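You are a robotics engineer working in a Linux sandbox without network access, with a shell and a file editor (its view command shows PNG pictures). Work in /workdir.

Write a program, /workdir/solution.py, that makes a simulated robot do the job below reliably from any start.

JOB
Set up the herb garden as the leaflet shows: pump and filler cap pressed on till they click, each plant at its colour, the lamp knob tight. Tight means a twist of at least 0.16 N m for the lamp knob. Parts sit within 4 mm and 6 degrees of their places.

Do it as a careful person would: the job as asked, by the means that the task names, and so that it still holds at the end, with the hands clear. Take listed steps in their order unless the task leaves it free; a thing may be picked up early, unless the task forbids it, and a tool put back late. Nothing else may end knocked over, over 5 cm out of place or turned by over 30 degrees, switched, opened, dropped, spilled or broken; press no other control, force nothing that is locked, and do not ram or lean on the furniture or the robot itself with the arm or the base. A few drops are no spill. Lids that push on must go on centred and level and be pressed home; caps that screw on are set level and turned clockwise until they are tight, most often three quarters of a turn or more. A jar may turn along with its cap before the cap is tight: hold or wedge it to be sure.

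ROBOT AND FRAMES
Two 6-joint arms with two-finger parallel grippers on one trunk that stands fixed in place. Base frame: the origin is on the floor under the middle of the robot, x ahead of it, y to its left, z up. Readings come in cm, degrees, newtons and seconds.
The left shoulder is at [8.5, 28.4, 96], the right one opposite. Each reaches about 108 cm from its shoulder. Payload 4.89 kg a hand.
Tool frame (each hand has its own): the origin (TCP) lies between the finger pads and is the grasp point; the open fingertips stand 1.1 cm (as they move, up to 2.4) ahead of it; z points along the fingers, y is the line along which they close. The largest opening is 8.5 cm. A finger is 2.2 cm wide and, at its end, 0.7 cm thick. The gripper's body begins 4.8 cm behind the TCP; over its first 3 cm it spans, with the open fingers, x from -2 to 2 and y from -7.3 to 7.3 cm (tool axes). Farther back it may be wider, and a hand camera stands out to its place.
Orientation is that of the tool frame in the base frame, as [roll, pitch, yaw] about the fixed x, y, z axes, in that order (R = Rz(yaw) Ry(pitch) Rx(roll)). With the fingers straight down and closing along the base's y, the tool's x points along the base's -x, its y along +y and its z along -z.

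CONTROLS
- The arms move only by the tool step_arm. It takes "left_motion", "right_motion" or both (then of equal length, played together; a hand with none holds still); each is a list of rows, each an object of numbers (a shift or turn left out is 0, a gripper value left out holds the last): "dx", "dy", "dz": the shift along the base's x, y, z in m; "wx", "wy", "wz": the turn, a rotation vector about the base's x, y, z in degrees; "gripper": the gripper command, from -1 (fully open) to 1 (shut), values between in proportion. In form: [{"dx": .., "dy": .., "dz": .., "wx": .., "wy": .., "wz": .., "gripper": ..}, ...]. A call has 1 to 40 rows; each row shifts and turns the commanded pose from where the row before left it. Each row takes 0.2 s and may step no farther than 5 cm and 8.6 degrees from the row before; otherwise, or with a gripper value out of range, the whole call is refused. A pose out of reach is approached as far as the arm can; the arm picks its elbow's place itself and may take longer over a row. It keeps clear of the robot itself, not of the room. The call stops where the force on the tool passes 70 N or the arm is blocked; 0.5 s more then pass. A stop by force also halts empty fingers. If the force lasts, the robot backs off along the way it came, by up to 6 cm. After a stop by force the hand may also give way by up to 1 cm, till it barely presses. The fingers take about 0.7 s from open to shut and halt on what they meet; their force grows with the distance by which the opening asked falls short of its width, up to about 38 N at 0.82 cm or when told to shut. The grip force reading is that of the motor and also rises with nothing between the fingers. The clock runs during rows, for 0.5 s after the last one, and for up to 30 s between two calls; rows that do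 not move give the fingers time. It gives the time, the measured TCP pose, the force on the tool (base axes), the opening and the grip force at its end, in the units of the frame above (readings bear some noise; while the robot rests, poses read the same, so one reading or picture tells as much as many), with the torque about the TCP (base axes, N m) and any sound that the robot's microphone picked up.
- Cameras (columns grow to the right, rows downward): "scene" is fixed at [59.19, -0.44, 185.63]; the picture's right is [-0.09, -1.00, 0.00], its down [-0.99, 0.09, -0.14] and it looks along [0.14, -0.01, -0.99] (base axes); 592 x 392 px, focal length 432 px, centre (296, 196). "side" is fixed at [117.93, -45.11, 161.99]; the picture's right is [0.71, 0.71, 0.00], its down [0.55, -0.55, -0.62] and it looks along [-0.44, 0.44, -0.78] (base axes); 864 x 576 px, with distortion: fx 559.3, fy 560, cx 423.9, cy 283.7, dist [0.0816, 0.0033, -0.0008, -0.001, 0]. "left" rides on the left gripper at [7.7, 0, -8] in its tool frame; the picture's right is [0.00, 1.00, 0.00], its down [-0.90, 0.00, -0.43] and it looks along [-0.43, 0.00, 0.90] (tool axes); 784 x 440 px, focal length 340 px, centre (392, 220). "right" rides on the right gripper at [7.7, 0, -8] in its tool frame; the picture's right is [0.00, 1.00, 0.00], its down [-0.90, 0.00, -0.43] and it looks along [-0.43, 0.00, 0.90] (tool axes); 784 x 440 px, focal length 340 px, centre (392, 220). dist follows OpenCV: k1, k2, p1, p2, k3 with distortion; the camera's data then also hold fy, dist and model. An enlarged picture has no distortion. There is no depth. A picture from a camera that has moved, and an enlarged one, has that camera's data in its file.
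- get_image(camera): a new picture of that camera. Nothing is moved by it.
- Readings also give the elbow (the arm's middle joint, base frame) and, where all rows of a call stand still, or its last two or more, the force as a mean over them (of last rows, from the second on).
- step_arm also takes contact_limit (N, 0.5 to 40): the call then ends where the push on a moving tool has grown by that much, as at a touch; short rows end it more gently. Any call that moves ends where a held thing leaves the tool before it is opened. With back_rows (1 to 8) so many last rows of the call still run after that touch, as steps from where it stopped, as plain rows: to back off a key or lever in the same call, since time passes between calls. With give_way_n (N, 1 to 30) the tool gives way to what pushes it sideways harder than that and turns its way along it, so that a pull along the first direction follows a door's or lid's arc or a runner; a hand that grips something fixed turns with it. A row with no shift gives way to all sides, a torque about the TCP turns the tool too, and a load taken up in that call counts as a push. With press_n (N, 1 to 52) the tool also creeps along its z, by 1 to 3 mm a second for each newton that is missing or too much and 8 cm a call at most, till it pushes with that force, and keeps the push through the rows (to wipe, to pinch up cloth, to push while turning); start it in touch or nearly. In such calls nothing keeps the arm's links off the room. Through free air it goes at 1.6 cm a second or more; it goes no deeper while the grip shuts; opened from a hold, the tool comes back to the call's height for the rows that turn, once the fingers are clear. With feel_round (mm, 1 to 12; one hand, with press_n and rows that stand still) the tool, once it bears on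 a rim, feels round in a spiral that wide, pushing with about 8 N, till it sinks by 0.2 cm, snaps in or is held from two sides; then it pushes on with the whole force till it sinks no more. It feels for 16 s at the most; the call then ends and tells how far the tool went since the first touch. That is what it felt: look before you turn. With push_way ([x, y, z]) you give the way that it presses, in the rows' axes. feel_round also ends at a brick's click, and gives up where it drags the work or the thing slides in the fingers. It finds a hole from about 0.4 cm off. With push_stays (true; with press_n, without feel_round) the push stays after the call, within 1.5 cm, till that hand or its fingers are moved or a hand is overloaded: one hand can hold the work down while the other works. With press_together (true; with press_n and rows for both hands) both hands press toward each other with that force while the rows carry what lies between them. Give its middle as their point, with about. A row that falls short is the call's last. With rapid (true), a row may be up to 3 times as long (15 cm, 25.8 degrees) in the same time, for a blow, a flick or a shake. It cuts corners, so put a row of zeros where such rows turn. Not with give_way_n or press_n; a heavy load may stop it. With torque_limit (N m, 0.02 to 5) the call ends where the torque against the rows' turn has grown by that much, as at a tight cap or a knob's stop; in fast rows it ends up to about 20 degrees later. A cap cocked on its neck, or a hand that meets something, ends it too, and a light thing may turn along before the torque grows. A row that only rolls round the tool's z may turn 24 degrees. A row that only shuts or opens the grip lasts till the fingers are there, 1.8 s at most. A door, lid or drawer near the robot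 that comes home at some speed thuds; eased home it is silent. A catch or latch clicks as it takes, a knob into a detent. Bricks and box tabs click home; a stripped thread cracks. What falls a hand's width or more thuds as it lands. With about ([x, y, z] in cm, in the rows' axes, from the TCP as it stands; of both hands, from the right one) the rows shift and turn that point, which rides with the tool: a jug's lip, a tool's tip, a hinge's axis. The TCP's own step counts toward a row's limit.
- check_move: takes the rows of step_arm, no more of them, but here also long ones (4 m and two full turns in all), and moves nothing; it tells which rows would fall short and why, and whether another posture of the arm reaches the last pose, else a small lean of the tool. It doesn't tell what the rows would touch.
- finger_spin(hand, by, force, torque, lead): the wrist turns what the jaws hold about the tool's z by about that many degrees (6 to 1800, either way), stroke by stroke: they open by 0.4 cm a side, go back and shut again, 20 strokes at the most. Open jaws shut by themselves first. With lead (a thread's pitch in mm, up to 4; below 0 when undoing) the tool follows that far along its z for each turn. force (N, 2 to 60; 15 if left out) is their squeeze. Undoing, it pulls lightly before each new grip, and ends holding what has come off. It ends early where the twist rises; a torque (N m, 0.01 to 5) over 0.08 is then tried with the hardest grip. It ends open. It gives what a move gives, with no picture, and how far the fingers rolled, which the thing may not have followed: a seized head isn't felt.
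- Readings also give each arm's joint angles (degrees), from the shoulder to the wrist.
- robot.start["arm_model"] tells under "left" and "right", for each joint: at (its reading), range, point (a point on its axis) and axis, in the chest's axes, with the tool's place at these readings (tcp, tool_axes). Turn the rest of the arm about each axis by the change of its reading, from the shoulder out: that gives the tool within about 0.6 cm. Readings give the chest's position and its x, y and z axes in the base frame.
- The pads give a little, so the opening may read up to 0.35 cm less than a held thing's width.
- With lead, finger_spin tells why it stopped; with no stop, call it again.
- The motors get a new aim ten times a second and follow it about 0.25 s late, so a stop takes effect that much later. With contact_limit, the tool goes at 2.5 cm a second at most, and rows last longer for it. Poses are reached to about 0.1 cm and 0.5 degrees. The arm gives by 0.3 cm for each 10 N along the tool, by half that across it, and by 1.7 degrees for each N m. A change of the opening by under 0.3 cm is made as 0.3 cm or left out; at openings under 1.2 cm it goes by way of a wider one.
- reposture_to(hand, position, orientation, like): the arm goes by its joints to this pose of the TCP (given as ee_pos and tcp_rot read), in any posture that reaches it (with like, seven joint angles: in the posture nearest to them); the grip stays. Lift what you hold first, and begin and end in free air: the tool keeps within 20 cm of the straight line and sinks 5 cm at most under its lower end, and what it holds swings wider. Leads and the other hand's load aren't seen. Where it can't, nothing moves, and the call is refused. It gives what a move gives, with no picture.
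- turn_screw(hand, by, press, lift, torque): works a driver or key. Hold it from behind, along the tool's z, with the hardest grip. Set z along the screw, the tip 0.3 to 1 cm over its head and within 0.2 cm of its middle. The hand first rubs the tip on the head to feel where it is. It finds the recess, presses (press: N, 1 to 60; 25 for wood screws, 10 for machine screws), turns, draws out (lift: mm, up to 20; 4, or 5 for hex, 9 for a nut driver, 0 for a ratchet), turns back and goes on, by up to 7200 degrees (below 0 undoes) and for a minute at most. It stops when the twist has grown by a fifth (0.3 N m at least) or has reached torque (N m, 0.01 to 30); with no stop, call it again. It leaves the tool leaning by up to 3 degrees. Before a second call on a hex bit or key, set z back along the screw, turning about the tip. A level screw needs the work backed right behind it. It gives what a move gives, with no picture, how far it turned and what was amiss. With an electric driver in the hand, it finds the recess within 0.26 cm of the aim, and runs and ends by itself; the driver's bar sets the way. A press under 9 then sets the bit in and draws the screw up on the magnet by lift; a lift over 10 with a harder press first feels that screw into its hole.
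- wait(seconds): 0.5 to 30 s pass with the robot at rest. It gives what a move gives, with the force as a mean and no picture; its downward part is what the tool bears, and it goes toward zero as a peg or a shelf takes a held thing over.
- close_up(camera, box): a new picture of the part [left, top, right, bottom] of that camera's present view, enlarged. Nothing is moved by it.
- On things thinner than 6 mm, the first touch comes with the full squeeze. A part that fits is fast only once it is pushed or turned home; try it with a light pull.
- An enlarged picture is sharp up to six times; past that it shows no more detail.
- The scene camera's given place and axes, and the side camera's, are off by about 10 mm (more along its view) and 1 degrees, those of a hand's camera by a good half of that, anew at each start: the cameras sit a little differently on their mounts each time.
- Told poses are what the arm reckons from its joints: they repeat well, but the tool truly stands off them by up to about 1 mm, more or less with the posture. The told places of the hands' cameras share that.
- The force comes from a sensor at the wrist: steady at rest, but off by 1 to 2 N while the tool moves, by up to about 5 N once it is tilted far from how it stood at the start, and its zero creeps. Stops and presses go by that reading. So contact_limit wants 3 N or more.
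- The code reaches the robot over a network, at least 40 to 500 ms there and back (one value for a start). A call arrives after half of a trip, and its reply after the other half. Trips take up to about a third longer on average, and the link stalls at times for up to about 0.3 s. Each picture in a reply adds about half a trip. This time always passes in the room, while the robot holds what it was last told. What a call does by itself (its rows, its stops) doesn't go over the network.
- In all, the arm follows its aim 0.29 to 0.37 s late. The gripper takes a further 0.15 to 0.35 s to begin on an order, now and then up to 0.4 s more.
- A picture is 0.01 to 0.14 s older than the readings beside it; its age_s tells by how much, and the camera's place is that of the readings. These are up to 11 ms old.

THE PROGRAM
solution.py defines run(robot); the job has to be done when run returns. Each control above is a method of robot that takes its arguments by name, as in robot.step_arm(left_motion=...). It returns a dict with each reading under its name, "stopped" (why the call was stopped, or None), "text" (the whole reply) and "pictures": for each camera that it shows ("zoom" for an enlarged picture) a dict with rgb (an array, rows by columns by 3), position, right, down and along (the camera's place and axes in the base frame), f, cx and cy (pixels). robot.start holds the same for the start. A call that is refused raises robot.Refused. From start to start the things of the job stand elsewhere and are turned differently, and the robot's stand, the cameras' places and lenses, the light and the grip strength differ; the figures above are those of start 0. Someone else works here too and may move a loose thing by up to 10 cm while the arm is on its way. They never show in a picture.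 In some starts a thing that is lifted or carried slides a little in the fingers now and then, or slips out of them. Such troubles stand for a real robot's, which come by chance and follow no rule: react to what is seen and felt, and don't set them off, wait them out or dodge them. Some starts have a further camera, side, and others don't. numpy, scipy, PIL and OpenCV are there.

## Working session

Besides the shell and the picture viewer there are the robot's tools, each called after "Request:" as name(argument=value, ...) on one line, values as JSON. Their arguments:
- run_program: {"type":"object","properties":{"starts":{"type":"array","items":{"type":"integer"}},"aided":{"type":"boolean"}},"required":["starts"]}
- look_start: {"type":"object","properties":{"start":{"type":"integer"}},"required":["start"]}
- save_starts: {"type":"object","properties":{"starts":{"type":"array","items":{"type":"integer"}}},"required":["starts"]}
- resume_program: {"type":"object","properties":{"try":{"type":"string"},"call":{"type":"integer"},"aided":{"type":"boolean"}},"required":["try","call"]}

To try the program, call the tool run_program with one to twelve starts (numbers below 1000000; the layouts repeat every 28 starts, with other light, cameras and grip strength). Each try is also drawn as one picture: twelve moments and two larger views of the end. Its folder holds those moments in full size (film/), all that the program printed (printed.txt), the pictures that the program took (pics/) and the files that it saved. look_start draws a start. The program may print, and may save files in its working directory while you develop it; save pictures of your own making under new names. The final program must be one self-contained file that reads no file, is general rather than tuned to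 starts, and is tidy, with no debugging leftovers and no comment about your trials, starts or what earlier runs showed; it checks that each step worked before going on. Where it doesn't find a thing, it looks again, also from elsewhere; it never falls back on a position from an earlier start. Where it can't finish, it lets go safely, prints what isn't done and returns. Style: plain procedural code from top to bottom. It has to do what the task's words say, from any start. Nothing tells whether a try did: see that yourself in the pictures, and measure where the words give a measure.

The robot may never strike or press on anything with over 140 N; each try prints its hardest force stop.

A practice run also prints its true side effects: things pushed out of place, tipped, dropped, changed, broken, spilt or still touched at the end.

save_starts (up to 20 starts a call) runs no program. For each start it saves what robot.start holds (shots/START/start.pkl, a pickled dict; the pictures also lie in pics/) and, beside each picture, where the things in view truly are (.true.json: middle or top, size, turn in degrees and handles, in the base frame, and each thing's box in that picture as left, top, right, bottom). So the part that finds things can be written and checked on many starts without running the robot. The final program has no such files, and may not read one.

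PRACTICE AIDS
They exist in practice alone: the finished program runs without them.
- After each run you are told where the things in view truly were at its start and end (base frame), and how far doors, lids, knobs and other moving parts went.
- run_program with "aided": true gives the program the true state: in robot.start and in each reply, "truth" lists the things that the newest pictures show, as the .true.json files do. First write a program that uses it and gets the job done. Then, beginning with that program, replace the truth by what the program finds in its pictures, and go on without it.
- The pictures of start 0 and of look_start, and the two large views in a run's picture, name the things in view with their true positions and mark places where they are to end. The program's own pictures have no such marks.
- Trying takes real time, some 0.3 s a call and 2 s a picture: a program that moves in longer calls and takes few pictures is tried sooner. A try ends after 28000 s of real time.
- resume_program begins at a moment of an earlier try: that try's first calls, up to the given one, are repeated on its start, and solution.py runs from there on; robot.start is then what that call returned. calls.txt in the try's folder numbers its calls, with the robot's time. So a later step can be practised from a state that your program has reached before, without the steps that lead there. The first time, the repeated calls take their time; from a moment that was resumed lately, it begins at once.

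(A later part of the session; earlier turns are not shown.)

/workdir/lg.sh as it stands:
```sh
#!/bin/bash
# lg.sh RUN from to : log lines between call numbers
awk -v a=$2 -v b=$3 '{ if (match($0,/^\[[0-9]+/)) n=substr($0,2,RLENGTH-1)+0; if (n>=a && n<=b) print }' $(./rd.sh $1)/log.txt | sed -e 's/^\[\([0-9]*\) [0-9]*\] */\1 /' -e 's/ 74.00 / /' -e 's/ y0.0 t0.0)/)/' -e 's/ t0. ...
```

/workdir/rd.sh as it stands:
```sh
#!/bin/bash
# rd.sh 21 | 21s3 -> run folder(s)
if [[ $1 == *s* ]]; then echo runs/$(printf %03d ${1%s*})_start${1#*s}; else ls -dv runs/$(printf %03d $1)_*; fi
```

```bash
cd /workdir && cat src/e_handle.py
```

```text
# ---------------------------------------------------------------- handling parts

# How a part is gripped: where along its x; the yaws of the hand with the part's width there; the height of the
# fingertips on it; how far behind the tips the pads bear; the spare opening; and the hand's leans that will do.
GRIPS = {
    "pump": (0, {0: 3.6}, 1.3, 1.0, 1.4, (0, 5, 10, 15, 20, 25, 30)),
    "deck": (0, {-45: 2.9, -15: 2.9, 15: 2.9, 45: 2.9}, 0.8, 0.6, 1.6, (0, 4, 8, 12, 16, 20)),
    "cap": (0, {0: 3.65}, 0.2, 0.55, 1.4, (0, 5, 10, 15, 20, 25)),
    "basket": (0, {0: 3.6}, FLANGE + 0.15, 0.35, 1.0, (0, 5, 10)),
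    "basil": (-0.1, dict.fromkeys(range(-60, 61, 15), 2.2), 4.55, 0.6, 2.4, (30, 24, 18)),
    "rosemary": (0, {0: 2.2}, 4.55, 0.6, 2.0, (0, 6, 12, 18, 24, 30)),
    "seed plug": (0, {0: 2.2}, 4.55, 0.6, 2.0, (0, 6, 12, 18, 24, 30)),
    "dome": (0, {0: 4.3}, 1.7, 1.0, 1.2, (0, 6, 12, 18, 24, 30)),
    "post": (0, {0: 2.0, 90: 1.4}, 13.0, 1.1, 2.4, (25, 30, 35, 40, 45, 50, 55, 60)),
    "lamp": (-3.2, {0: 2.6}, 0.25, 0.6, 2.0, (0, 5, 10, 15)),
    "knob": (0, {0: 2.75}, 0.3, 0.55, 1.4, (0, 6, 12, 18, 24, 30)),
}
WIDE = ("deck", "lamp")
FASTENED = ("pump", "cap", "knob")

# Where along its axis a part that has fallen over can be gripped.
HOLDS = {"pump": (2.0,), "cap": (0.35, 1.1), "basket": (4.35, 2.0), "basil": (4.5,), "rosemary": (4.5,),
         "seed plug": (4.5,), "dome": (1.7,), "post": (13.0,), "knob": (0.35, 1.05)}


def alike(pose, period):
    return [pose @ upright((0, 0, 0), yaw) for yaw in range(0, 360, period)]


def fitting(name, goal):
    """The poses in which the part sits in its place as well as in this one."""
    return alike(goal, PERIODS[name] if name in KEYED else 15)


def goal_on(carrier, place):
    return upright(things[carrier][:3, 3], yaw_of(things[carrier])) @ place


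def best_of(hand, poses, balls, names, floor, rise):
    """The cost and the index of the best of these tool poses. The hand also needs room up to the rise above it."""
    costs = np.full(len(poses), np.inf)
    for index, pose in enumerate(poses):
        if pose[2, 2] > -0.4 or abs(pose[2, 1]) > 0.35 or abs(heading(pose)) > 140:
            continue
        ways = [pose, shifted(pose, rise / 2 * Z), shifted(pose, rise * Z), backed(pose, 2), backed(pose, 5)]
        spare = min(slack(hand, way) for way in (pose, ways[2], shifted(pose, pose[:3, 2] * (-6, -6, 0))))
        gap = clearance(hand, ways, balls, names, floor).min() if spare > 0.2 else -1
        if gap > 0.05:
            costs[index] = 1.5 / min(gap, 2.0) + 0.5 / min(spare, 2.0) + abs(heading(pose)) / 200
            costs[index] += abs(heading(pose) - heading(tool(hand))) / 400 + 10 * abs(pose[2, 1])
    return costs.min(), int(np.argmin(costs))


def grips(name, goal):
    """The ways to grip a part that is to go to the goal: each a cost, the tool's pose in the part's frame, a width."""
    x, widths, height, bearing, _, leans = GRIPS[kind(name)]
    if name == "knob" and goal[2, 3] > TABLE_HEIGHT + SHOULDER:
        leans = (0,)
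    elif fallen(things[name]):
        return [(2 * (0.9 - bearing) + abs(abs(lean) % 90 - 45) / 30 + rank,
                 backed(pointing(up * Z, yaw, lean), fingertip(width) - bearing), width)
                for lean in range(-165, 180, 15) for yaw, width in widths.items() if yaw % 90 == 0
                for rank, up in enumerate(HOLDS.get(kind(name), ())) for bearing in (0.9, 0.5, 0.15, -0.2)[:3 + (name == "post")]]
    ups = [height + bearing * np.cos(np.radians(lean)) + 1.1 * np.sin(np.radians(lean)) for lean in leans]
    return [(abs(lean - leans[0]) / 15 + abs(yaw) / 30,
             backed(pointing((x, 0, up), yaw, lean), fingertip(width) - bearing), width)
            for lean, up in zip(leans, ups) for yaw, width in widths.items()]


def picks(hand, name, goal):
    """The grips with which the hand can take the part where it is: each a cost, grip, tool pose and width."""
    found, others = [], others_than(name)
    starts = alike(things[name], 45 if kind(name) == "basil" and fallen(things[name]) else PERIODS.get(kind(name), 15))
    for cost, grip, width in grips(name, goal):
        poses, balls = [pose @ grip for pose in starts], hand_balls(width + GRIPS[kind(name)][4])
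        more, index = best_of(hand, poses, balls, others, floor_of(name), max(sunk.get(name, 0), 0) + 1.5)
        if more < np.inf:
            found.append((cost + more, grip, poses[index], width))
    return sorted(found, key=lambda entry: entry[0])


def choose_grip(hand, name, goal, depth, options=None):
    """The best of the picks, if any, with which the hand can bring the part to the goal: tool pose, width, opening."""
    best, least = None, np.inf
    for cost, grip, pose, width in picks(hand, name, goal) if options is None else options:
        if cost + 1 < least:
            opening, places = width + GRIPS[kind(name)][4], [place @ grip for place in fitting(name, goal)]
            cost += best_of(hand, places, hand_balls(opening), others_than(name), goal[2, 3] + depth, max(depth, 0) + 2)[0]
            if cost < least:
                best, least = (pose, width, opening), cost
    return best


def hands_for(name):
    """Both hands, first the one on the part's side."""
    return sorted(SIDES, key=lambda hand: -SIDES[hand] * things[name][1, 3])


def choose_hand(name, goal, depth):
    """A hand, if any, that can take the part and bring it to the goal."""
    return next((hand for hand in hands_for(name) if choose_grip(hand, name, goal, depth)), None)


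def see(hand, name):
    """Take a picture and measure the thing and what it stands on. Gives how far it is from where it was thought."""
    before = things[name]
    view = look_around(hand)
    for other in carriers(name) if now.pop("just found", None) != name else []:
        view = find(hand, other, view)
    return distance(before, things[name])


def take_hold(hand, name, goal, depth):
    """Look at the part from just above, go down to it and shut the fingers on it. Gives the grip and width."""
    settled = False
    for _ in range(5):
        choice = choose_grip(hand, name, goal, depth)
        if not choice:
            raise Trouble(f"the {hand} hand has no room or reach to grip the {name}")
        pose, width, opening = choice
        above = raised(hand, backed(pose, 8), 0)
        if settled and distance(tool(hand), above) < 3:
            break
        if abs(now[hand + "_width"] - opening) > 0.3:
            set_opening(hand, opening)
        travel(hand, above)
        settled = see(hand, name) < 1.5
    travel(hand, backed(pose, 5), rest=0)
    if move(hand, [pose], stride=0.3, rest=2, contact_limit=7)["stopped"]:
        raise Trouble(f"the fingers met something on their way down to the {name}")
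    set_opening(hand, width - 0.45 if kind(name) == "dome" else 0)
    if abs(now[hand + "_width"] - width) > (1.3 if kind(name) == "basil" or fallen(things[name]) else 0.35):
        set_opening(hand, opening)
        raise Trouble(f"the fingers did not close on the {name}")
    grip = inverse(tool(hand)) @ things[name]
    if name not in WIDE:
        # The pads bring a slim part to their middle and line it up.
        grip = frame(grip[:3, 3] * (1, 0, 1), np.degrees(np.arctan2(grip[0, 2], grip[2, 2])) * Y)
        grip = grip @ frame(turn=90 * Z * (name == "post" and width < 1.7))
    return grip, width


def pick_up(hand, name, goal, depth):
    grip, width = take_hold(hand, name, goal, depth)
    held[hand] = {"name": name, "grip": grip, "width": min(width, now[hand + "_width"]),
                  "origin": (stands_on.pop(name, None), things.pop(name), sunk.get(name, 0))}
    move(hand, [shifted(tool(hand), (max(sunk.pop(name, 0), 0) + 1.2) * Z)], stride=0.8)


def part_pose(hand):
    return tool(hand) @ held[hand]["grip"]


def measure_grip(hand, view):
    """See how the part sits in the fingers, in which it may have slid or turned. A clear dome shows too faintly."""
    name = held[hand]["name"]
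    if kind(name) == "dome":
        return
    look, spin = LOOKS[kind(name)], [Z] * (name in WIDE)
    pose, share = fit([view], look, part_pose(hand), [X, Y] + [Z] * (name == "knob"), spin, leeway=0.4)
    if share < 0.75 or distance(pose, part_pose(hand)) > 0.2:
        slid, more = fit([view], look, pose, [X, Y, Z], [X, Y] + spin, leeway=0.4, pivot=carry(tool(hand), 1.5 * Z))
        if more > share + 0.1:
            pose, share = slid, more
    if share > 0.5:
        held[hand]["grip"] = inverse(tool(hand)) @ pose


def tool_for(hand, goal, depth):
    """The best tool pose that has the held part at the goal."""
    name = held[hand]["name"]
    poses = [pose @ inverse(held[hand]["grip"]) for pose in fitting(name, goal)]
    cost, index = best_of(hand, [shifted(pose, 0.5 * Z) for pose in poses], hand_balls(now[hand + "_width"] + 1),
                          things, goal[2, 3] + depth, max(depth, 0) + 0.5)
    if cost == np.inf:
        raise Trouble(f"there is no room or reach to set the {name} in its place")
    return poses[index]


def hover(hand, carrier, place, depth, height):
    """Hold the part this high over its place and measure both. Gives the tool pose that has the part in its place."""
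    for _ in range(4):
        above = raised(hand, shifted(tool_for(hand, goal_on(carrier, place), depth), height * Z), 0)
        before = goal_on(carrier, place)
        travel(hand, above)
        view = picture(hand)
        measure_grip(hand, view)
        if held[hand]["name"] in KEYED or carrier == "lamp" and locate(view, carrier, 1):
            break
        find(hand, carriers(carrier)[0], view)
        if distance(tool(hand), above) < 1 and distance(before, goal_on(carrier, place)) < 1:
            break
    goal = tool_for(hand, goal_on(carrier, place), depth)
    if distance(tool(hand), shifted(goal, height * Z)) > 3:
        travel(hand, raised(hand, shifted(goal, height * Z), 0))
    return goal


def lower(hand, goal, height, force=4):
    """Come down on the goal from this height till the part touches. Gives how much too high it then stands."""
    move(hand, [shifted(goal, height * Z)], stride=1.5, rest=2)
    if not move(hand, [shifted(goal, (height - 0.1) * Z), shifted(goal, -0.7 * Z)], stride=0.12, contact_limit=force)["stopped"]:
        raise Trouble("it met nothing at its place")
    return tool(hand)[2, 3] - goal[2, 3]


def press(hand, force, **options):
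    """Push the part down with this force, then ease off."""
    play(hand, [{}] * 10, press_n=force, push_way=[0, 0, -1], **options)
    move(hand, [shifted(tool(hand), 0.025 * force * Z)], stride=0.3)


def let_go(hand):
    """Open the fingers and draw the hand back."""
    name = held.pop(hand)["name"]
    set_opening(hand, min(now[hand + "_width"], max(GRIPS[kind(name)][1].values())) + GRIPS[kind(name)][4])
    move(hand, [backed(tool(hand), 3), raised(hand, backed(tool(hand), 8), 0)], stride=1.5, rest=2)


def set_down(hand, carrier, pose, depth):
    """Set the held part down at this pose: on the table, or so deep in the carrier."""
    name = held[hand]["name"]
    travel(hand, raised(hand, shifted(tool_for(hand, pose, depth), (max(depth, 0) + 2.5) * Z), 0))
    if not fallen(pose):
        measure_grip(hand, picture(hand))
    lower(hand, tool_for(hand, pose, depth), max(depth, 0) + 1.2)
    put_on(name, carrier, pose, depth)
    let_go(hand)


def push_clear(name):
    """Push a part that lies too near other things for a grip along the table into the open, with shut fingers."""
    middle, others, options = middle_of(name, things[name]) * (1, 1, 0), others_than(name), []
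    body = outline(name, things[name]) - middle
    for way in disc(1, 0)[::2]:
        line = [middle + (TABLE_HEIGHT + 0.5) * Z + way * step for step in np.arange((body @ way).min() - 2, 8)]
        room = clearance(None, [frame(point + way * 3) for point in line], np.array([(0, 0, 0.5, 0)]), others)
        for hand, yaw, lean in itertools.product(hands_for(name), range(-120, 121, 15), (0, 20, 40)):
            poses = [backed(pointing(point + 0.02 * lean * Z, yaw, lean), fingertip(0)) for point in line]
            if room.min() > 0.8 and line[-1][0] > table["front"] + 8 and min(slack(hand, pose) for pose in poses) > 1:
                gap = clearance(hand, poses + [backed(poses[0], 8)], hand_balls(0), others).min()
                options += [(min(room[-1], 9) + 4 * min(gap, 1) - lean / 20, hand, poses)] * bool(gap > 0.2)
    if name in stands_on or not options:
        raise Trouble(f"there is no room to grip the {name}")
    _, hand, poses = max(options, key=lambda option: option[0])
    set_opening(hand, 0)
    travel(hand, backed(poses[0], 8))
    move(hand, [poses[0], poses[-1]], stride=0.5, contact_limit=5)
    move(hand, [backed(tool(hand), 8)], stride=1.5)
    things[name] = shifted(things[name], (poses[-1] - poses[3])[:3, 3])
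    raise Lost("it was pushed into the open")


def make_ready(name, goal, depth):
    """Move a part that cannot go straight to the goal to a free spot of the table: nearer, or turned more upright."""
    start = (stands_on.get(name), things[name], sunk.get(name, 0))
    options = {hand: picks(hand, name, upright(TABLE_HEIGHT * Z)) for hand in hands_for(name)}
    spots = [upright((x, y, TABLE_HEIGHT)) for x, y in np.random.uniform((table["front"] + 6, -40), (95, 40), (250, 2))]
    gaps = clearance(None, spots, np.array([(0, 0, 1, 0)]), others_than(name))
    costs = [60 / np.clip(gap, 0.1, 12) + np.hypot(spot[0, 3] - 65, spot[1, 3]) / 10 for spot, gap in zip(spots, gaps)]
    spots = [spots[index] for index in np.argsort(costs)[:30]]
    ways = [(spot, goal, depth) for spot in spots if name != "post"]
    if fallen(things[name]):
        ways += [(turned(pose, yaw * Z, middle_of(name, pose)), *((goal, depth) if name == "post" else (spot, 0)))
                 for spot in spots[:12] for pose in resting(name, spot[:3, 3]) if 40 < tilt_of(pose) < 140
                 for yaw in range(0, 360, 45)]
    for pose, onward, onward_depth in ways:
        low = TABLE_HEIGHT - pose[2, 3]
        hand = next((hand for hand in options if choose_grip(hand, name, pose, low, options[hand])), None)
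        put_on(name, None, pose, low)
        leads_on = hand and choose_hand(name, onward, onward_depth)
        put_on(name, *start)
        if leads_on:
            pick_up(hand, name, pose, low)
            return set_down(hand, None, pose, low)
    push_clear(name)


def preview(hand, name, carrier, place):
    """Measure a part's place with the empty hand, since the camera will not see it once the part is in the hand."""
    for _ in range(3):
        before = goal_on(carrier, place)
        choice = name == "lamp" and choose_grip(hand, name, before, 0)
        if choice:
            travel(hand, raised(hand, shifted(before @ inverse(things[name]) @ choice[0], Z), 0))
        else:
            look_at(hand, things["tank"][:3, 3] + TANK_TOP * Z, 26)
        view = find(hand, carriers(carrier)[0], picture(hand))
        if choice:
            things["post"] = fit([view], LOOKS["post"], things["post"], [X, Y], floor=before[2, 3] - 3)[0]
        if distance(before, goal_on(carrier, place)) < 1:
            return


def fetch(name, carrier, place, depth):
    """Pick the part up with a hand that can bring it to its place, and give that hand."""
    for _ in range(4):
        hand = choose_hand(name, goal_on(carrier, place), depth)
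        if hand:
            break
        make_ready(name, goal_on(carrier, place), depth)
    else:
        raise Trouble(f"no hand can bring the {name} to its place")
    if name in KEYED:
        set_opening(hand, max(GRIPS[name][1].values()) + GRIPS[name][4])
        preview(hand, name, carrier, place)
    pick_up(hand, name, goal_on(carrier, place), depth)
    return hand


def recover(hand, name, homes):
    """Find a part that has left the fingers or is not where it was."""
    if hand in held:
        homes = homes + [held[hand]["origin"]]
        things[name] = part_pose(hand)
        let_go(hand)
    spot = np.r_[middle_of(name, things[name])[:2], TABLE_HEIGHT]
    put_on(name, None, upright(spot), 0)
    set_opening(hand, WIDE_OPEN)
    if find_fallen(hand, name, spot, homes):
        return
    for view in lookouts():
        pose = search_table(view, name, 3)
        if pose is not None and find_fallen("left" if pose[1, 3] > 0 else "right", name, middle_of(name, pose), homes):
            return
    put_on(name, None, upright(spot), 0)
    raise Trouble("it was not found again")


def sits(hand, name):
    """Whether a picture shows the part where it has been put."""
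    view = picture(hand)
    locate(view, carriers(name)[0], 1)
    goal = things[name]
    found = kind(name) == "dome" or locate(view, name, 1.5)
    now["off"] = np.r_[(inverse(goal) @ things[name])[:3, 3], found]
    return found and distance(goal, things[name]) < 0.9


def install(name, carrier, place, depth, height, seat):
    """Bring a part to its place on the carrier, seat it, and see that it sits there."""
    lost, seated = False, name not in FASTENED
    for attempt in range(8):
        try:
            if lost:
                recover(now["hand"], name, [(carrier, goal_on(carrier, place), depth)])
                lost = False
                if seated and distance(things[name], goal_on(carrier, place)) < 0.6 and tilt_of(things[name]) < 6:
                    return put_on(name, carrier, goal_on(carrier, place), depth)
                seated = name not in FASTENED
            elif attempt:
                move(now["hand"], [raised(now["hand"], tool(now["hand"]), tool(now["hand"])[2, 3] + 3)], stride=1.0)
                if held and (name in KEYED or attempt % 2 == 0):
                    set_down(now["hand"], *held[now["hand"]]["origin"])
            hand = now["hand"] if held else fetch(name, carrier, place, depth)
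            seat(hand, hover(hand, carrier, place, depth, height), depth)
            seated = True
            put_on(name, carrier, goal_on(carrier, place), depth)
            let_go(hand)
            if sits(hand, name) or name == "deck":
                return
            raise Lost("it is not seen at its place")
        except Trouble as trouble:
            lost = lost or isinstance(trouble, Lost)
            print(f"{name}: {trouble}")
    raise Trouble(f"the {name} could not be put in its place")
```

```bash
cd /workdir && cat src/f_steps.py; cat dev.py
```

```text
# ---------------------------------------------------------------- the steps

KNOB_TORQUE, PITCH_MM = 0.25, 1


def click_on(hand, goal, depth):
    """Press the part on till it clicks."""
    clicks = now["clicks"]
    high = lower(hand, goal, 2.0, 6)
    if high < 0.5:
        press(hand, 32)
    if now["clicks"] == clicks:
        press(hand, 38, feel_round=4)
    if now["clicks"] == clicks:
        raise Trouble("it did not click")


def set_in(hand, goal, depth):
    """Lower the part into its place. Where it comes down on the rim, feel round for the way in."""
    if lower(hand, goal, depth + 0.6) > 0.4:
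        press(hand, 9, feel_round=4)
        if tool(hand)[2, 3] - goal[2, 3] > min(0.9, 0.7 * depth):
            raise Trouble("it did not go in")


def fit_pump():
    install("pump", "tank", frame(SEAT_TOP * Z), 0, 9.5, click_on)


def fit_deck():
    place = frame(LEDGE * Z)
    for _ in range(3):
        install("deck", "tank", place, 0, 2.8, lambda hand, goal, _: set_in(hand, goal, TANK_TOP - LEDGE))
        things["deck"], share = fit([picture(now["hand"])], LOOKS["deck"], things["deck"], [X, Y, Z], [X, Y, Z])
        if share > 0.8 and tilt_of(things["deck"]) < 0.8 and abs(things["deck"][2, 3] - TABLE_HEIGHT - LEDGE) < 0.25:
            break
    else:
        raise Trouble("the deck does not lie flat in the tank")
    # From here on the tank is measured by the deck's rings.
    del things["pump"], stands_on["pump"], stands_on["deck"]
    things["deck"] = upright((*things["deck"][:2, 3], TABLE_HEIGHT + LEDGE), yaw_of(things["deck"]))
    put_on("tank", "deck", things["deck"] @ inverse(place), 0)


def reach_to_stud(hand, tank):
    """The hand's spare reach where it holds the knob straight over the post of a tank that stands there."""
    return slack(hand, pointing(carry(tank, (SOCKET_X, 0, SOCKET_FLOOR + STUD_TOP + 4)), 0, 0))


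def free_spot():
    """The best free place to which the tank can slide, so that a hand reaches straight down onto its post."""
    start, balls, others = things["tank"], part_balls("tank", np.eye(4)), others_than("deck")
    spots = [upright((x, y, TABLE_HEIGHT), yaw) for x in np.arange(table["front"] + 8, start[0, 3] + 1, 1.0)
             for y in start[1, 3] + np.arange(-8, 8.1, 1.0) for yaw in (-8, 0, 8)]
    spots = [spot for spot in spots if max(reach_to_stud(hand, spot) for hand in SIDES) > 1]
    costs = [3 * (reach_to_stud("right", spot) < 1) + 4 / np.clip(gap, 0.1, 3) + distance(start, spot) / 10
             + abs(yaw_of(spot)) / 20 for spot, gap in zip(spots, clearance(None, spots, balls, others))]
    need = min(0.5, clearance(None, [start], balls, others)[0] - 0.1)
    for index in np.argsort(costs)[:200]:
        for corner in (start, shifted(start, -5 * X), shifted(spots[index], 8 * X)):
            if clearance(None, between(start, [corner, spots[index]], 1, 2), balls, others).min() > need:
                return corner, spots[index]
    raise Trouble("there is no room to bring the tank within reach")


def pull_tank():
    """Slide the tank nearer by the deck's neck: the knob can only be turned from straight above."""
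    for _ in range(4):
        if max(reach_to_stud(hand, things["tank"]) for hand in SIDES) > 0.3:
            return
        try:
            goal = free_spot()[1] @ frame(LEDGE * Z)
            hand = choose_hand("deck", goal, 0) or now["hand"]
            grip, width = take_hold(hand, "deck", goal, 0)
            way = [pose @ frame(LEDGE * Z) @ inverse(grip) for pose in free_spot()]
            held[hand] = {"name": "deck", "grip": grip, "width": width}
            move(hand, way, stride=0.5, swing=1.5, contact_limit=15)
        except Trouble as trouble:
            print(f"tank: {trouble}")
        hand = now["hand"]
        if held:
            relocate("deck", upright((*part_pose(hand)[:2, 3], TABLE_HEIGHT + LEDGE), yaw_of(part_pose(hand))))
            let_go(hand)
        see(hand, "deck")
    raise Trouble("the tank could not be brought within reach")


def fit_cap():
    install("cap", "deck", frame(CAP_FOOT * Z), 0, 3.5, click_on)


def fit_baskets():
    for number, ((x, y), _) in enumerate(RINGS, 1):
        install(f"basket {number}", "deck", frame((x, y, DECK_TOP - FLANGE)), FLANGE, FLANGE + 2, set_in)


def fit_plants():
    depth = BASKET_TOP - PLUG_FOOT
    for plant, colour in (("basil", "purple"), ("rosemary", "green"), ("seed plug", "orange")):
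        baskets = [f"basket {number}" for number, ring in enumerate(RINGS, 1) if ring[1] == colour]
        for number, basket in enumerate(baskets, 1):
            install(f"{plant} {number}", basket, frame(PLUG_FOOT * Z), depth, depth + 1.5, set_in)


def fit_domes():
    for number, ((x, y), _) in enumerate([ring for ring in RINGS if ring[1] == "orange"], 1):
        install(f"dome {number}", "deck", frame((x, y, DECK_TOP)), 0, 4, lambda hand, goal, _: set_in(hand, goal, 2.0))


def fit_post():
    yaw = (yaw_of(things["block"]) + 45) % 90 - 45
    look_at("right", things["block"][:3, 3] + 8 * Z, 30, yaw)
    view = find("right", "block", picture("right"))
    poses = [things["block"] @ upright(HOLDER_FLOOR * Z, yaw) for yaw in (0, 90)]
    shares = [fit([view], LOOKS["post"], pose, [X, Y], floor=floor_of("post"), leeway=0.3)[1] for pose in poses]
    things["post"] = poses[int(np.argmax(shares))]
    depth = TANK_TOP - SOCKET_FLOOR
    install("post", "tank", frame((SOCKET_X, 0, SOCKET_FLOOR)), depth, depth + 2, set_in)


def fit_lamp():
    install("lamp", "post", frame(SHOULDER * Z), 0, 4.0, lambda hand, goal, _: set_in(hand, goal, STUD_TOP - SHOULDER))


def screw_on(hand, goal, depth):
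    """Set the knob on the stud and turn it till it is down and stays put under the full twist."""
    grip, unloaded = held[hand]["grip"], now[hand + "_wrist_force"][2]
    lower(hand, goal, 1.8)
    for options in ({}, {"feel_round": 3}):
        press(hand, 7, **options)
        if tool(hand)[2, 3] - goal[2, 3] < 0.82:
            break
    else:
        # A light pull tells whether the thread has taken it all the same.
        move(hand, [shifted(tool(hand), 0.9 * Z)], stride=0.2, rest=4)
        if now[hand + "_wrist_force"][2] > unloaded - 2:
            raise Trouble("it did not go onto the stud")
        press(hand, 7)
    knob, stops = part_pose(hand), 0
    for count in range(12):
        reply = command("finger_spin", hand=hand, by=720, force=20, torque=KNOB_TORQUE, lead=PITCH_MM)
        seen, share = fit([picture(hand)], LOOKS["knob"], knob, [X, Y, Z])
        if share < 0.5 and count == 0:
            raise Lost("it came off the stud")
        knob = seen if share >= 0.5 else part_pose(hand)
        down = knob[2, 3] - (goal @ grip)[2, 3] < 0.3
        stops = stops + 1 if down and "torque asked" in str(reply["stopped"]) else 0
        now["tight"] = stops >= 2 and reply["fingers rolled"] < 20
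        if now["tight"]:
            return
        move(hand, [upright(knob[:3, 3], yaw_of(goal @ grip)) @ inverse(grip)], stride=0.3, rest=2)


def fit_knob():
    install("knob", "lamp", frame(HUB_TOP * Z), 0, 5.0, screw_on)
    if not now["tight"]:
        raise Trouble("the knob did not get tight")


def withdraw(hand):
    """Put back what the hand still holds and park it. Failing that, lower the load till it touches, and let go."""
    try:
        if hand in held:
            set_down(hand, *held[hand]["origin"])
        park(hand)
    except Trouble as trouble:
        print(f"{hand} hand: {trouble}")
        if held.pop(hand, None):
            move(hand, [shifted(tool(hand), (TABLE_HEIGHT - tool(hand)[2, 3]) * Z)], stride=0.4, contact_limit=5)
            set_opening(hand, now[hand + "_width"] + 1.5)
        move(hand, [raised(hand, backed(tool(hand), 8), 0)], stride=1.5)


STEPS = [("finding the parts", survey), ("the pump", fit_pump), ("the deck", fit_deck),
         ("bringing the tank within reach", pull_tank), ("the filler cap", fit_cap), ("the baskets", fit_baskets),
         ("the plants", fit_plants), ("the domes", fit_domes), ("the post", fit_post), ("the lamp", fit_lamp),
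         ("the knob", fit_knob)]


def run(robot):
    now.update(robot.start, robot=robot, hand="right", clicks=0)
    for index, (_, step) in enumerate(STEPS):
        try:
            step()
        except Trouble as trouble:
            print(f"Stopped because {trouble}. Not done: {', '.join(what for what, _ in STEPS[index:])}.")
            break
    else:
        print("The herb garden is set up.")
    withdraw(now["hand"])


# ================================================================ DEV HOOKS
import pickle, time, traceback, base64, zlib
_truth = []
_log = open('log.txt', 'w'); _t0 = time.time(); _n = [0]; _pics = []; _drawn = {}
STATE = ('things', 'stands_on', 'sunk', 'held', 'gains', 'mounts', 'levels', 'table')
_quiet = [0]
def log(*a):
    if _quiet[0]: return
    _print('[%d %.0f]' % (_n[0], time.time() - _t0), *a, file=_log); _log.flush()
def r_(v, k=2): return ' '.join(('%.' + str(k) + 'f') % x for x in np.ravel(v))
def P_(p): return '(%s y%.1f t%.1f)' % (r_(p[:3, 3]), yaw_of(p), tilt_of(p))
class Counted:
    def __init__(s, robot): s.r = robot; s.start = robot.start; s.Refused = robot.Refused
    def __getattr__(s, name):
        def call(**kw):
            try: r = getattr(s.r, name)(**kw)
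            except s.r.Refused as e:
                log('REFUSED', name, e); raise
            _n[0] += 1
            if name == 'get_image':
                for t in r.get('truth') or []:
                    if not any(k['name'] == t['name'] and np.linalg.norm(np.subtract(k['centre'], t['centre'])) < 0.6 for k in _truth):
                        _truth.append(t); log('    TRUTH', t['name'], t['centre'], t['yaw'], 'tilt', t['tilt'])
            if name not in ('get_image', 'close_up'):
                h = kw.get('hand') or ('left' if 'left_motion' in kw else 'right')
                opts = {k: v for k, v in kw.items() if not k.endswith('motion') and k != 'push_way'}
                T = frame(r[h + '_ee_pos']); T[:3, :3] = Rotation.from_euler('xyz', r[h + '_tcp_rot'], degrees=True).as_matrix()
                extra = [l for l in r['text'].split('\n') if l and not l.startswith(('left_', 'right_', 'chest', 't:')) and 'joints allow' not in l]
                log('  .', name if name != 'step_arm' else len(kw.get(h + '_motion')), h[0], r_(T[:3, 3]), 'y%.1f l%.1f' % (heading(T), 180 - tilt_of(T)), 'F', r_(r[h + '_wrist_force'], 1), 'M', r_(r[h + '_wrist_torque']), 'w', r[h + '_width'], opts or '', ' / '.join(extra))
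            return r
        return call
def _wrap(name, after):
    f = globals()[name]
    def g(*a, **k):
        r = f(*a, **k); after(r, *a, **k); return r
    globals()[name] = g
def _key(look): return next((k for k, v in LOOKS.items() if v is look), None) or next((kind(h['name']) for h in held.values()), '?')
def _after_view(v, camera, shown):
    v['id'] = _n[0]
    _pics.append(dict(id=_n[0], camera=camera, jpg=cv2.imencode('.png', np.asarray(shown['rgb']))[1], shown={k: x for k, x in shown.items() if k != 'rgb'},
                      now={k: x for k, x in now.items() if k.startswith(('left_', 'right_'))}, state=pickle.dumps({k: globals()[k] for k in STATE}), drawn=_drawn.setdefault(_n[0], [])))
def _after_fit(r, views, look, pose, *a, **k):
    log('    fit', _key(look), _score.pop() if _score else '', P_(r[0]), 'q%.2f' % r[1], 'd', r_(r[0][:3, 3] - pose[:3, 3]))
    _drawn[views[0]['id']].append((_key(look), r[0], k.get('floor', a[2] if len(a) > 2 else 0)))
_depth = [0]; _score = []; _search = search
def search(view, look, poses, reach, *a, **k):
    _depth[0] += 1; r = _search(view, look, poses, reach, *a, **k); _depth[0] -= 1
    if not _depth[0]:
        _score[:] = ['s%.2f' % r[0][0]]
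        if reach[0] > 5 or r[0][0] < LEAST_SCORES.get(_key(look), 0.35): log('    SEARCH', _key(look), 'reach', reach[0], _score.pop(), P_(r[0][1]))
    return r
_wrap('make_view', _after_view); _wrap('fit', _after_fit)
_wrap('lower', lambda r, *a, **k: log('  lower: high by %.2f' % r))
_wrap('install', lambda r, name, *a, **k: (log('INSTALLED', name, r_(now.pop('off', [0,0,0,2]))), checkpoint(name)))
_wrap('measure_grip', lambda r, h, v: log('  grip', r_(held[h]['grip'][:3, 3]), 'part', P_(part_pose(h))))
_wrap('take_hold', lambda r, h, name, *a, **k: log('  HOLD', name, r_(tool(h)[:3, 3]), 'y%.0f l%.0f' % (heading(tool(h)), 180 - tilt_of(tool(h))), 'slack %.1f' % slack(h, tool(h)), 'w', now[h + '_width']))
_relocate = relocate
def relocate(name, pose):
    if distance(things[name], pose) > 2 and 'right' in mounts and _n[0] > 44 and name != 'deck' and 'find_fallen' not in [f.name for f in traceback.extract_stack()]: log('MOVED', name, r_(things[name][:2, 3], 1), '->', r_(pose[:2, 3], 1))
    _relocate(name, pose)
_play = play
def play(hand, rows, **options):
    name = held[hand]['name'] if hand in held else None
    if name in DROPS and len(rows) > 7 and not options and 'origin' in held[hand] and max(abs(r.get('dx', 0)) + abs(r.get('dy', 0)) + abs(r.get('dz', 0)) for r in rows) > 0.015:
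        k = int(DROPS.pop(name) * (len(rows) - 3)); log('DROP', name, 'row', k, 'of', len(rows))
        rows = rows[:k + 2]; rows[max(k - 2, 0)]['gripper'] = float(np.clip(1 - 2 * (now[hand + '_width'] + 0.9) / 8.5, -1, 1))
        command('step_arm', **{hand + '_motion': rows}); raise Lost('dropped for practice')
    return _play(hand, rows, **options)
_wrap('find_fallen', lambda r, h, name, *a: log('FALLEN', name, r, stands_on.get(name), 'mid', r_(middle_of(name, things[name]), 1), 'tilt %.0f' % tilt_of(things[name]), 'floor %.1f' % floor_of(name)))
_guesses = guesses; _cases = []
def guesses(views, name, spot, homes):
    _cases.append(pickle.dumps(dict(ids=[v['id'] for v in views], name=name, spot=spot, homes=homes, state={k: globals()[k] for k in STATE}, truth=_truth[-8:])))
    _quiet[0] = 1; t = time.time()
    try: r = sorted(_guesses(views, name, spot, homes), key=lambda e: -e[0])
    finally: _quiet[0] = 0
    log('GUESS', '%.0fs' % (time.time() - t), ' | '.join('%.2f %s %s t%.0f' % (m, c, r_(middle_of(name, p), 1), tilt_of(p)) for m, c, p, d in r[:3]))
    return r
_install = install
def install(name, *a):
    try: return _install(name, *a)
    except Trouble as e:
        if not KEEP or name in KEYED or name in FASTENED: raise
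        log('PRINT gave up', name)
        if held: set_down(now['hand'], *held[now['hand']]['origin'])
KEEP = bool(DROPS)
_print = print
def print(*a): log('PRINT', *a); _print(*a)
_saved = {}
def checkpoint(label):
    _saved[label] = (_n[0], pickle.dumps({k: globals()[k] for k in STATE}))
    log('=====', label, 'call', _n[0], 't', now.get('t'))
def _step(index, step):
    def g():
        checkpoint(index); step()
    return g
_run = run
def run(robot):
    first = 0; _truth.extend(robot.start.get('truth') or [])
    if RESUME:
        first, _n[0], state, model = pickle.loads(zlib.decompress(base64.b64decode(RESUME)))
        for k, v in pickle.loads(state).items(): globals()[k].update(v)
        robot.start.setdefault('arm_model', model); now.update(clicks=0, hand='right')
    _saved['model'] = robot.start['arm_model']
    try:
        if 'experiment' in globals():
            now.update(robot.start, robot=Counted(robot)); experiment()
        else:
            STEPS[:] = [(w, _step(i, s)) for i, (w, s) in enumerate(STEPS)]
            STEPS[:] = [s for i, s in enumerate(STEPS) if i not in SKIP and (first if isinstance(first, int) else 0) <= i < (LAST or 99)]
            _run(Counted(robot))
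    except Exception:
        log(traceback.format_exc()); _print(traceback.format_exc()[-200:])
    checkpoint('end')
    pickle.dump(_saved, open('saved.pkl', 'wb')); pickle.dump(_cases, open('cases.pkl', 'wb')); pickle.dump(_pics, open('views.pkl', 'wb'))
```

```bash
cd /workdir && ./sm.sh 32; ls runs/032_start3 runs/032_start3/film; ./lg.sh 32s3 212 262 170
```

```text
== runs/032_start1
. . . 
  109 . 20 l 71.92 8.26 92.18 y62.1 ..w 0.0  stopped in row 10 (left hand): the held thing left the tool; the commanded pose is now the measured one
  
  109 PRINT basket 1: it slipped out of the fingers 
  118 GUESS 27s 1.83 None 71.7 18.2 76.8 t0 | 1.81 None 71.7 18.2 76.8 t0 | 1.81 None 71.7  . . . . . . basi1@215 h0.30 q.56 o0.3; . rose1@245 h0.70 q.43 o0.3; . . . . . . . . 
  380 PRINT The herb garden is set up. 
  ===== end call 381 t 1140.7 real 851
== runs/032_start3
. deck@77 h0.46 q1.00 o0.1; . . . . . . . . . 
  222 PRINT rosemary 1: there is no room or reach to set the rosemary 1 in its place rose1@260 h1.07,0.80,0.23 q.55 o0.2; . . . . . . . . 
  395 PRINT The herb garden is set up. 
  ===== end call 396 t 1139.6 real 812
== runs/032_start4
. deck@77 h0.89 q1.00 o0.0; cap@104 h1.10 q.96 o0.0; . . . bask4@161 h0.69 q.96 o0.1; . . . . rose1@234 h0.44 q.50 o0.5; . . . . . post@324 h3.99 q.88 o0.1; . . 
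  370 PRINT The herb garden is set up. 
  ===== end call 371 t 1142.9 real 815
== runs/032_start9
. . . . . . . . 
  186 . 18 l 75.81 20.70 90.80 y-82...w 0.0  stopped in row 16 (left hand): the held thing left the tool; the commanded pose is now the measured one
  
  186 PRINT basket 6: it slipped out of the fingers 
  191 TRUTH grow basket [73.4, 20.3, 83.4] -105.0 tilt 78 
  195 GUESS 48s 1.41 deck 73.1 20.2 83.4 t76 | 1.41 deck 73.1 20.2 83.4 t76 | 1.39 deck 73. bask6@222 h0.02,0.15 q.46 o0.6; . . . rose2@282 h0.51 q.68 o0.4; . seed2@311 h1.37 q.50 o0.6; . dome2@341 h0.93 q.96 o0.0; post@361 h3.87 q.82 o0.1; . knob@420 h0.03,0.67 q.94 o0.2; 
  420 PRINT The herb garden is set up. 
  ===== end call 421 t 1235.6 real 979
runs/032_start3:
calls.txt
cases.pkl
film
film.png
log.txt
pics
printed.txt
saved.pkl
solution.py
views.pkl

runs/032_start3/film:
00_0s.png
01_57s.png
02_87s.png
03_129s.png
04_189s.png
05_245s.png
06_354s.png
07_447s.png
08_628s.png
09_871s.png
10_990s.png
11_1140s.png
212 . 8 l 73.38 3.75 93.32 y-0.0 l24.2 F 0.9 -0.6 0.5 M 0.12 0.14 0.03 w 4.64  
213 TRUTH purple basil seedling [77.1, 3.2, 82.8] -163.0 tilt 0
213 fit deck  (73.59 -2.63 81.40 y-0.2) q0.97 d 0.06 0.02 0.00
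213 fit basil  (76.87 3.28 78.40 y0.5) q0.44 d -0.40 0.11 0.00
213 fit basil s0.76 (76.86 3.28 78.40 y20.1) q0.47 d -0.03 -0.02 0.00
213 INSTALLED basil 2 -0.41 0.10 0.00 1.00
213 ===== basil 2 call 213 t 537.7
214 . 1 l 73.38 3.75 93.32 y-0.0 l24.2 F 0.5 -0.5 0.4 M 0.12 0.08 0.03 w 4.23  
215 . 13 l 96.42 31.46 89.54 y8.7 l5.9 F 0.2 0.1 1.4 M 0.03 0.04 -0.01 w 4.23  
216 fit plant rack  (93.55 37.29 y8.8) q1.00 d -0.01 0.00 0.00
216 fit plant rack  (93.55 37.29 y8.8) q1.00 d -0.00 -0.00 0.00
216 fit rosemary  (97.43 31.64 74.40 y8.8) q0.92 d 0.00 -0.01 0.00
217 . 3 l 96.73 31.50 86.59 y8.7 l5.9 F 0.4 0.3 1.2 M -0.01 0.07 0.00 w 4.23  
218 . 19 l 97.24 31.75 81.67 y8.7 l5.9 F 0.9 -0.2 1.6 M 0.05 0.14 0.02 w 4.23 {'contact_limit': 7} 
219 . 1 l 97.25 31.73 81.69 y8.7 l6.2 F 0.9 -0.2 1.4 M 0.05 0.13 0.01 w 2.15  
219 HOLD rosemary 1 97.25 31.73 81.55 y9 l6 slack 2.8 w 2.15
220 . 6 l 97.25 31.72 85.91 y8.7 l6.1 F 0.5 -0.5 0.5 M 0.10 0.07 0.00 w 2.15  
221 . 20 l 76.95 -8.37 91.63 y-0.1 l6.2 F 0.3 0.2 1.5 M 0.01 0.07 0.01 w 2.15  
222 TRUTH rosemary seedling [77.3, -8.4, 89.9] 10.0 tilt 2
222 fit rosemary  (77.41 -8.43 84.34 y-0.1 t0.1) q0.74 d 0.30 -0.05 0.00
222 fit rosemary  (76.83 -8.45 85.44 y-0.1 t2.8) q0.90 d -0.58 -0.02 1.10
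222 grip 0.77 -0.07 6.01 part (76.83 -8.45 85.44 y-0.1 t2.8)
222 fit deck  (73.62 -2.64 81.40 y-0.2) q0.97 d 0.03 -0.01 0.00
222 PRINT rosemary 1: there is no room or reach to set the rosemary 1 in its place
223 . 3 l 76.95 -8.38 94.55 y-0.1 l6.2 F 0.5 -0.1 0.8 M 0.05 0.09 0.01 w 2.15  
223 PRINT rosemary 1: there is no room or reach to set the rosemary 1 in its place
224 . 3 l 76.92 -8.39 97.58 y-0.1 l6.2 F 0.3 0.2 0.7 M 0.02 0.06 -0.01 w 2.15  
225 . 18 l 97.37 31.52 86.11 y-6.5 l8.9 F 0.0 -0.8 1.2 M 0.15 0.01 0.02 w 2.15  
226 TRUTH rosemary seedling [97.8, 31.5, 84.4] 4.0 tilt 3
226 fit rosemary  (97.53 31.58 79.92 y-6.5 t0.3) q0.97 d -0.01 -0.01 0.00
226 grip 0.78 -0.08 6.01 part (97.53 31.58 79.92 y-6.5 t0.3)
227 . 3 l 97.36 31.62 84.92 y-6.0 l8.5 F 0.6 -0.1 1.3 M 0.05 0.12 0.01 w 2.15  
228 . 40 l 97.20 31.59 81.66 y-6.3 l8.9 F 0.8 0.0 2.3 M 0.05 0.12 0.02 w 2.15 {'contact_limit': 4} STOP 31 (left) as much as was asked; the commanded pose now lies on the
228 lower: high by 1.07
229 . 1 l 97.20 31.59 81.66 y-6.3 l8.9 F 0.6 -0.4 1.6 M 0.10 0.12 0.03 w 4.12  
230 . 8 l 96.02 31.39 89.57 y-6.3 l8.9 F 0.7 -0.4 0.5 M 0.10 0.11 0.02 w 4.12  
231 . 5 l 96.45 31.84 89.57 y-6.4 l5.9 F -0.2 -0.3 1.0 M 0.09 -0.02 0.01 w 4.12  
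232 fit plant rack  (93.58 37.31 y8.8) q1.00 d 0.02 0.02 0.00
232 fit plant rack  (93.58 37.31 y8.8) q1.00 d 0.00 -0.00 0.00
232 fit rosemary  (97.46 31.66 74.40 y8.8) q0.88 d 0.01 0.00 0.00
233 . 3 l 96.69 31.76 86.52 y-6.3 l6.1 F 0.3 0.0 1.6 M 0.04 0.06 0.01 w 4.12  
234 . 19 l 97.21 31.76 81.59 y-5.8 l6.1 F 0.4 -0.2 1.7 M 0.05 0.08 0.02 w 4.12 {'contact_limit': 7} 
235 . 1 l 97.21 31.76 81.60 y-5.8 l6.1 F 0.8 -0.5 1.9 M 0.09 0.14 0.02 w 2.15  
235 HOLD rosemary 1 97.21 31.76 81.46 y-6 l6 slack 2.9 w 2.15
236 . 6 l 97.18 31.76 85.96 y-5.8 l6.1 F 0.1 -0.5 0.7 M 0.09 0.02 0.00 w 2.15  
237 . 20 l 76.92 -8.46 91.43 y-0.6 l5.9 F 0.2 0.0 1.4 M 0.04 0.05 0.02 w 2.15  
238 fit rosemary  (77.59 -8.46 84.23 y-0.6 t0.2) q0.70 d 0.43 -0.01 0.00
238 fit rosemary  (77.17 -8.44 85.02 y-0.6 t0.7) q0.96 d -0.41 0.02 0.79
238 grip 0.39 0.02 6.27 part (77.17 -8.44 85.02 y-0.6 t0.7)
238 fit deck  (73.62 -2.66 81.40 y-0.2) q0.98 d -0.00 -0.03 0.00
238 PRINT rosemary 1: there is no room or reach to set the rosemary 1 in its place
239 . 3 l 76.93 -8.44 94.45 y-0.6 l5.9 F 0.2 -0.1 0.6 M 0.06 0.03 0.01 w 2.15  
239 PRINT rosemary 1: there is no room or reach to set the rosemary 1 in its place
240 . 3 l 76.94 -8.46 97.43 y-0.6 l5.9 F 0.6 0.4 0.7 M -0.02 0.09 0.00 w 2.15  
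241 . 18 l 97.22 31.54 86.38 y-5.9 l5.2 F 0.5 -0.7 1.5 M 0.14 0.08 0.02 w 2.15  
242 fit rosemary  (97.39 31.61 79.96 y-5.9 t0.1) q0.96 d -0.02 0.03 0.00
242 grip 0.41 0.05 6.27 part (97.39 31.61 79.96 y-5.9 t0.1)
243 . 3 l 97.27 31.69 85.05 y-6.4 l5.2 F 0.4 0.0 1.5 M 0.05 0.06 0.03 w 2.15  
244 . 40 l 97.31 31.58 81.62 y-6.3 l5.5 F 0.9 -0.3 2.1 M 0.08 0.14 0.03 w 2.15 {'contact_limit': 4} STOP 34 (left) as much as was asked; the commanded pose now lies on th
244 lower: high by 0.80
245 . 1 l 97.31 31.58 81.63 y-6.3 l5.5 F 0.7 -0.4 1.8 M 0.09 0.14 0.03 w 4.12  
246 . 9 l 96.52 31.70 89.54 y-6.3 l5.5 F 0.9 0.1 0.9 M 0.03 0.14 -0.01 w 4.12  
247 . 5 l 96.48 31.77 89.58 y-6.3 l5.9 F 0.8 0.4 1.6 M -0.01 0.13 0.00 w 4.12  
248 fit plant rack  (93.59 37.25 y8.8) q1.00 d 0.02 -0.06 0.00
248 fit plant rack  (93.59 37.25 y8.8) q1.00 d -0.00 -0.00 0.00
248 fit rosemary  (97.50 31.57 74.40 y8.8) q0.88 d 0.01 -0.04 0.00
249 . 3 l 96.75 31.70 86.60 y-6.3 l5.9 F 0.7 -0.3 1.6 M 0.07 0.11 0.01 w 4.12  
250 . 19 l 97.28 31.48 81.64 y-6.0 l6.0 F 0.6 0.0 1.8 M 0.05 0.12 0.01 w 4.12 {'contact_limit': 7} 
251 . 1 l 97.28 31.48 81.65 y-6.0 l6.0 F 0.4 0.1 2.1 M 0.02 0.09 0.00 w 2.15  
251 HOLD rosemary 1 97.28 31.48 81.51 y-6 l6 slack 2.7 w 2.15
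252 . 6 l 97.28 31.52 85.89 y-6.0 l6.0 F 1.0 -0.1 0.4 M 0.05 0.15 0.00 w 2.15  
253 . 20 l 76.95 -8.42 91.59 y-0.1 l6.0 F 1.0 0.4 1.5 M -0.02 0.18 0.00 w 2.15  
254 fit rosemary  (77.54 -8.27 84.34 y-0.1) q0.57 d 0.39 0.15 0.00
254 fit rosemary  (77.46 -8.22 84.53 y-0.2 t3.9) q1.00 d -0.07 0.04 0.19
254 grip 0.21 0.20 6.93 part (77.46 -8.22 84.53 y-0.2 t3.9)
254 fit deck  (73.62 -2.65 81.40 y-0.2) q0.96 d 0.00 0.01 0.00
255 . 3 l 77.12 -8.32 90.49 y-0.1 l3.3 F 1.0 0.3 1.4 M -0.01 0.15 -0.01 w 2.15  
256 . 40 l 77.15 -8.33 85.74 y-0.1 l3.3 F 0.3 0.1 2.6 M -0.02 0.10 0.01 w 2.15 {'contact_limit': 4} 
257 . 8 l 77.15 -8.34 85.71 y-0.1 l3.3 F 0.5 0.4 3.1 M -0.05 0.12 0.01 w 2.15 {'contact_limit': 4} STOP 4 (left) as much as was asked; the commanded pose now lies on the 
257 lower: high by 0.23
258 . 1 l 77.15 -8.34 85.71 y-0.1 l3.3 F 0.6 0.7 1.8 M -0.05 0.09 0.01 w 4.12  
259 . 8 l 76.74 -7.99 93.72 y-0.1 l3.3 F 0.4 0.3 1.0 M -0.01 0.07 0.00 w 4.12  
260 TRUTH rosemary seedling [77.2, -8.5, 83.9] 14.0 tilt 0
260 fit deck  (73.64 -2.66 81.40 y-0.2) q0.99 d 0.01 -0.00 0.00
260 fit rosemary  (76.99 -8.34 78.40 y-0.2) q0.60 d -0.24 0.03 0.00
260 fit rosemary s0.87 (76.99 -8.34 78.40 y-0.2) q0.55 d -0.11 0.03 0.00
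260 INSTALLED rosemary 1 -0.24 0.03 0.00 1.00
260 ===== rosemary 1 call 260 t 652.1
261 . 15 l 90.43 36.68 89.53 y8.9 l0.1 F 0.7 0.5 1.6 M -0.04 0.11 0.02 w 4.12  
262 fit plant rack  (93.60 37.28 y8.9) q0.98 d 0.01 0.02 0.00
262 fit plant rack  (93.60 37.28 y8.9) q0.98 d -0.00 0.00 0.00
262 fit rosemary  (90.42 36.80 74.40 y8.9) q0.88 d -0.01 0.05 0.00
```

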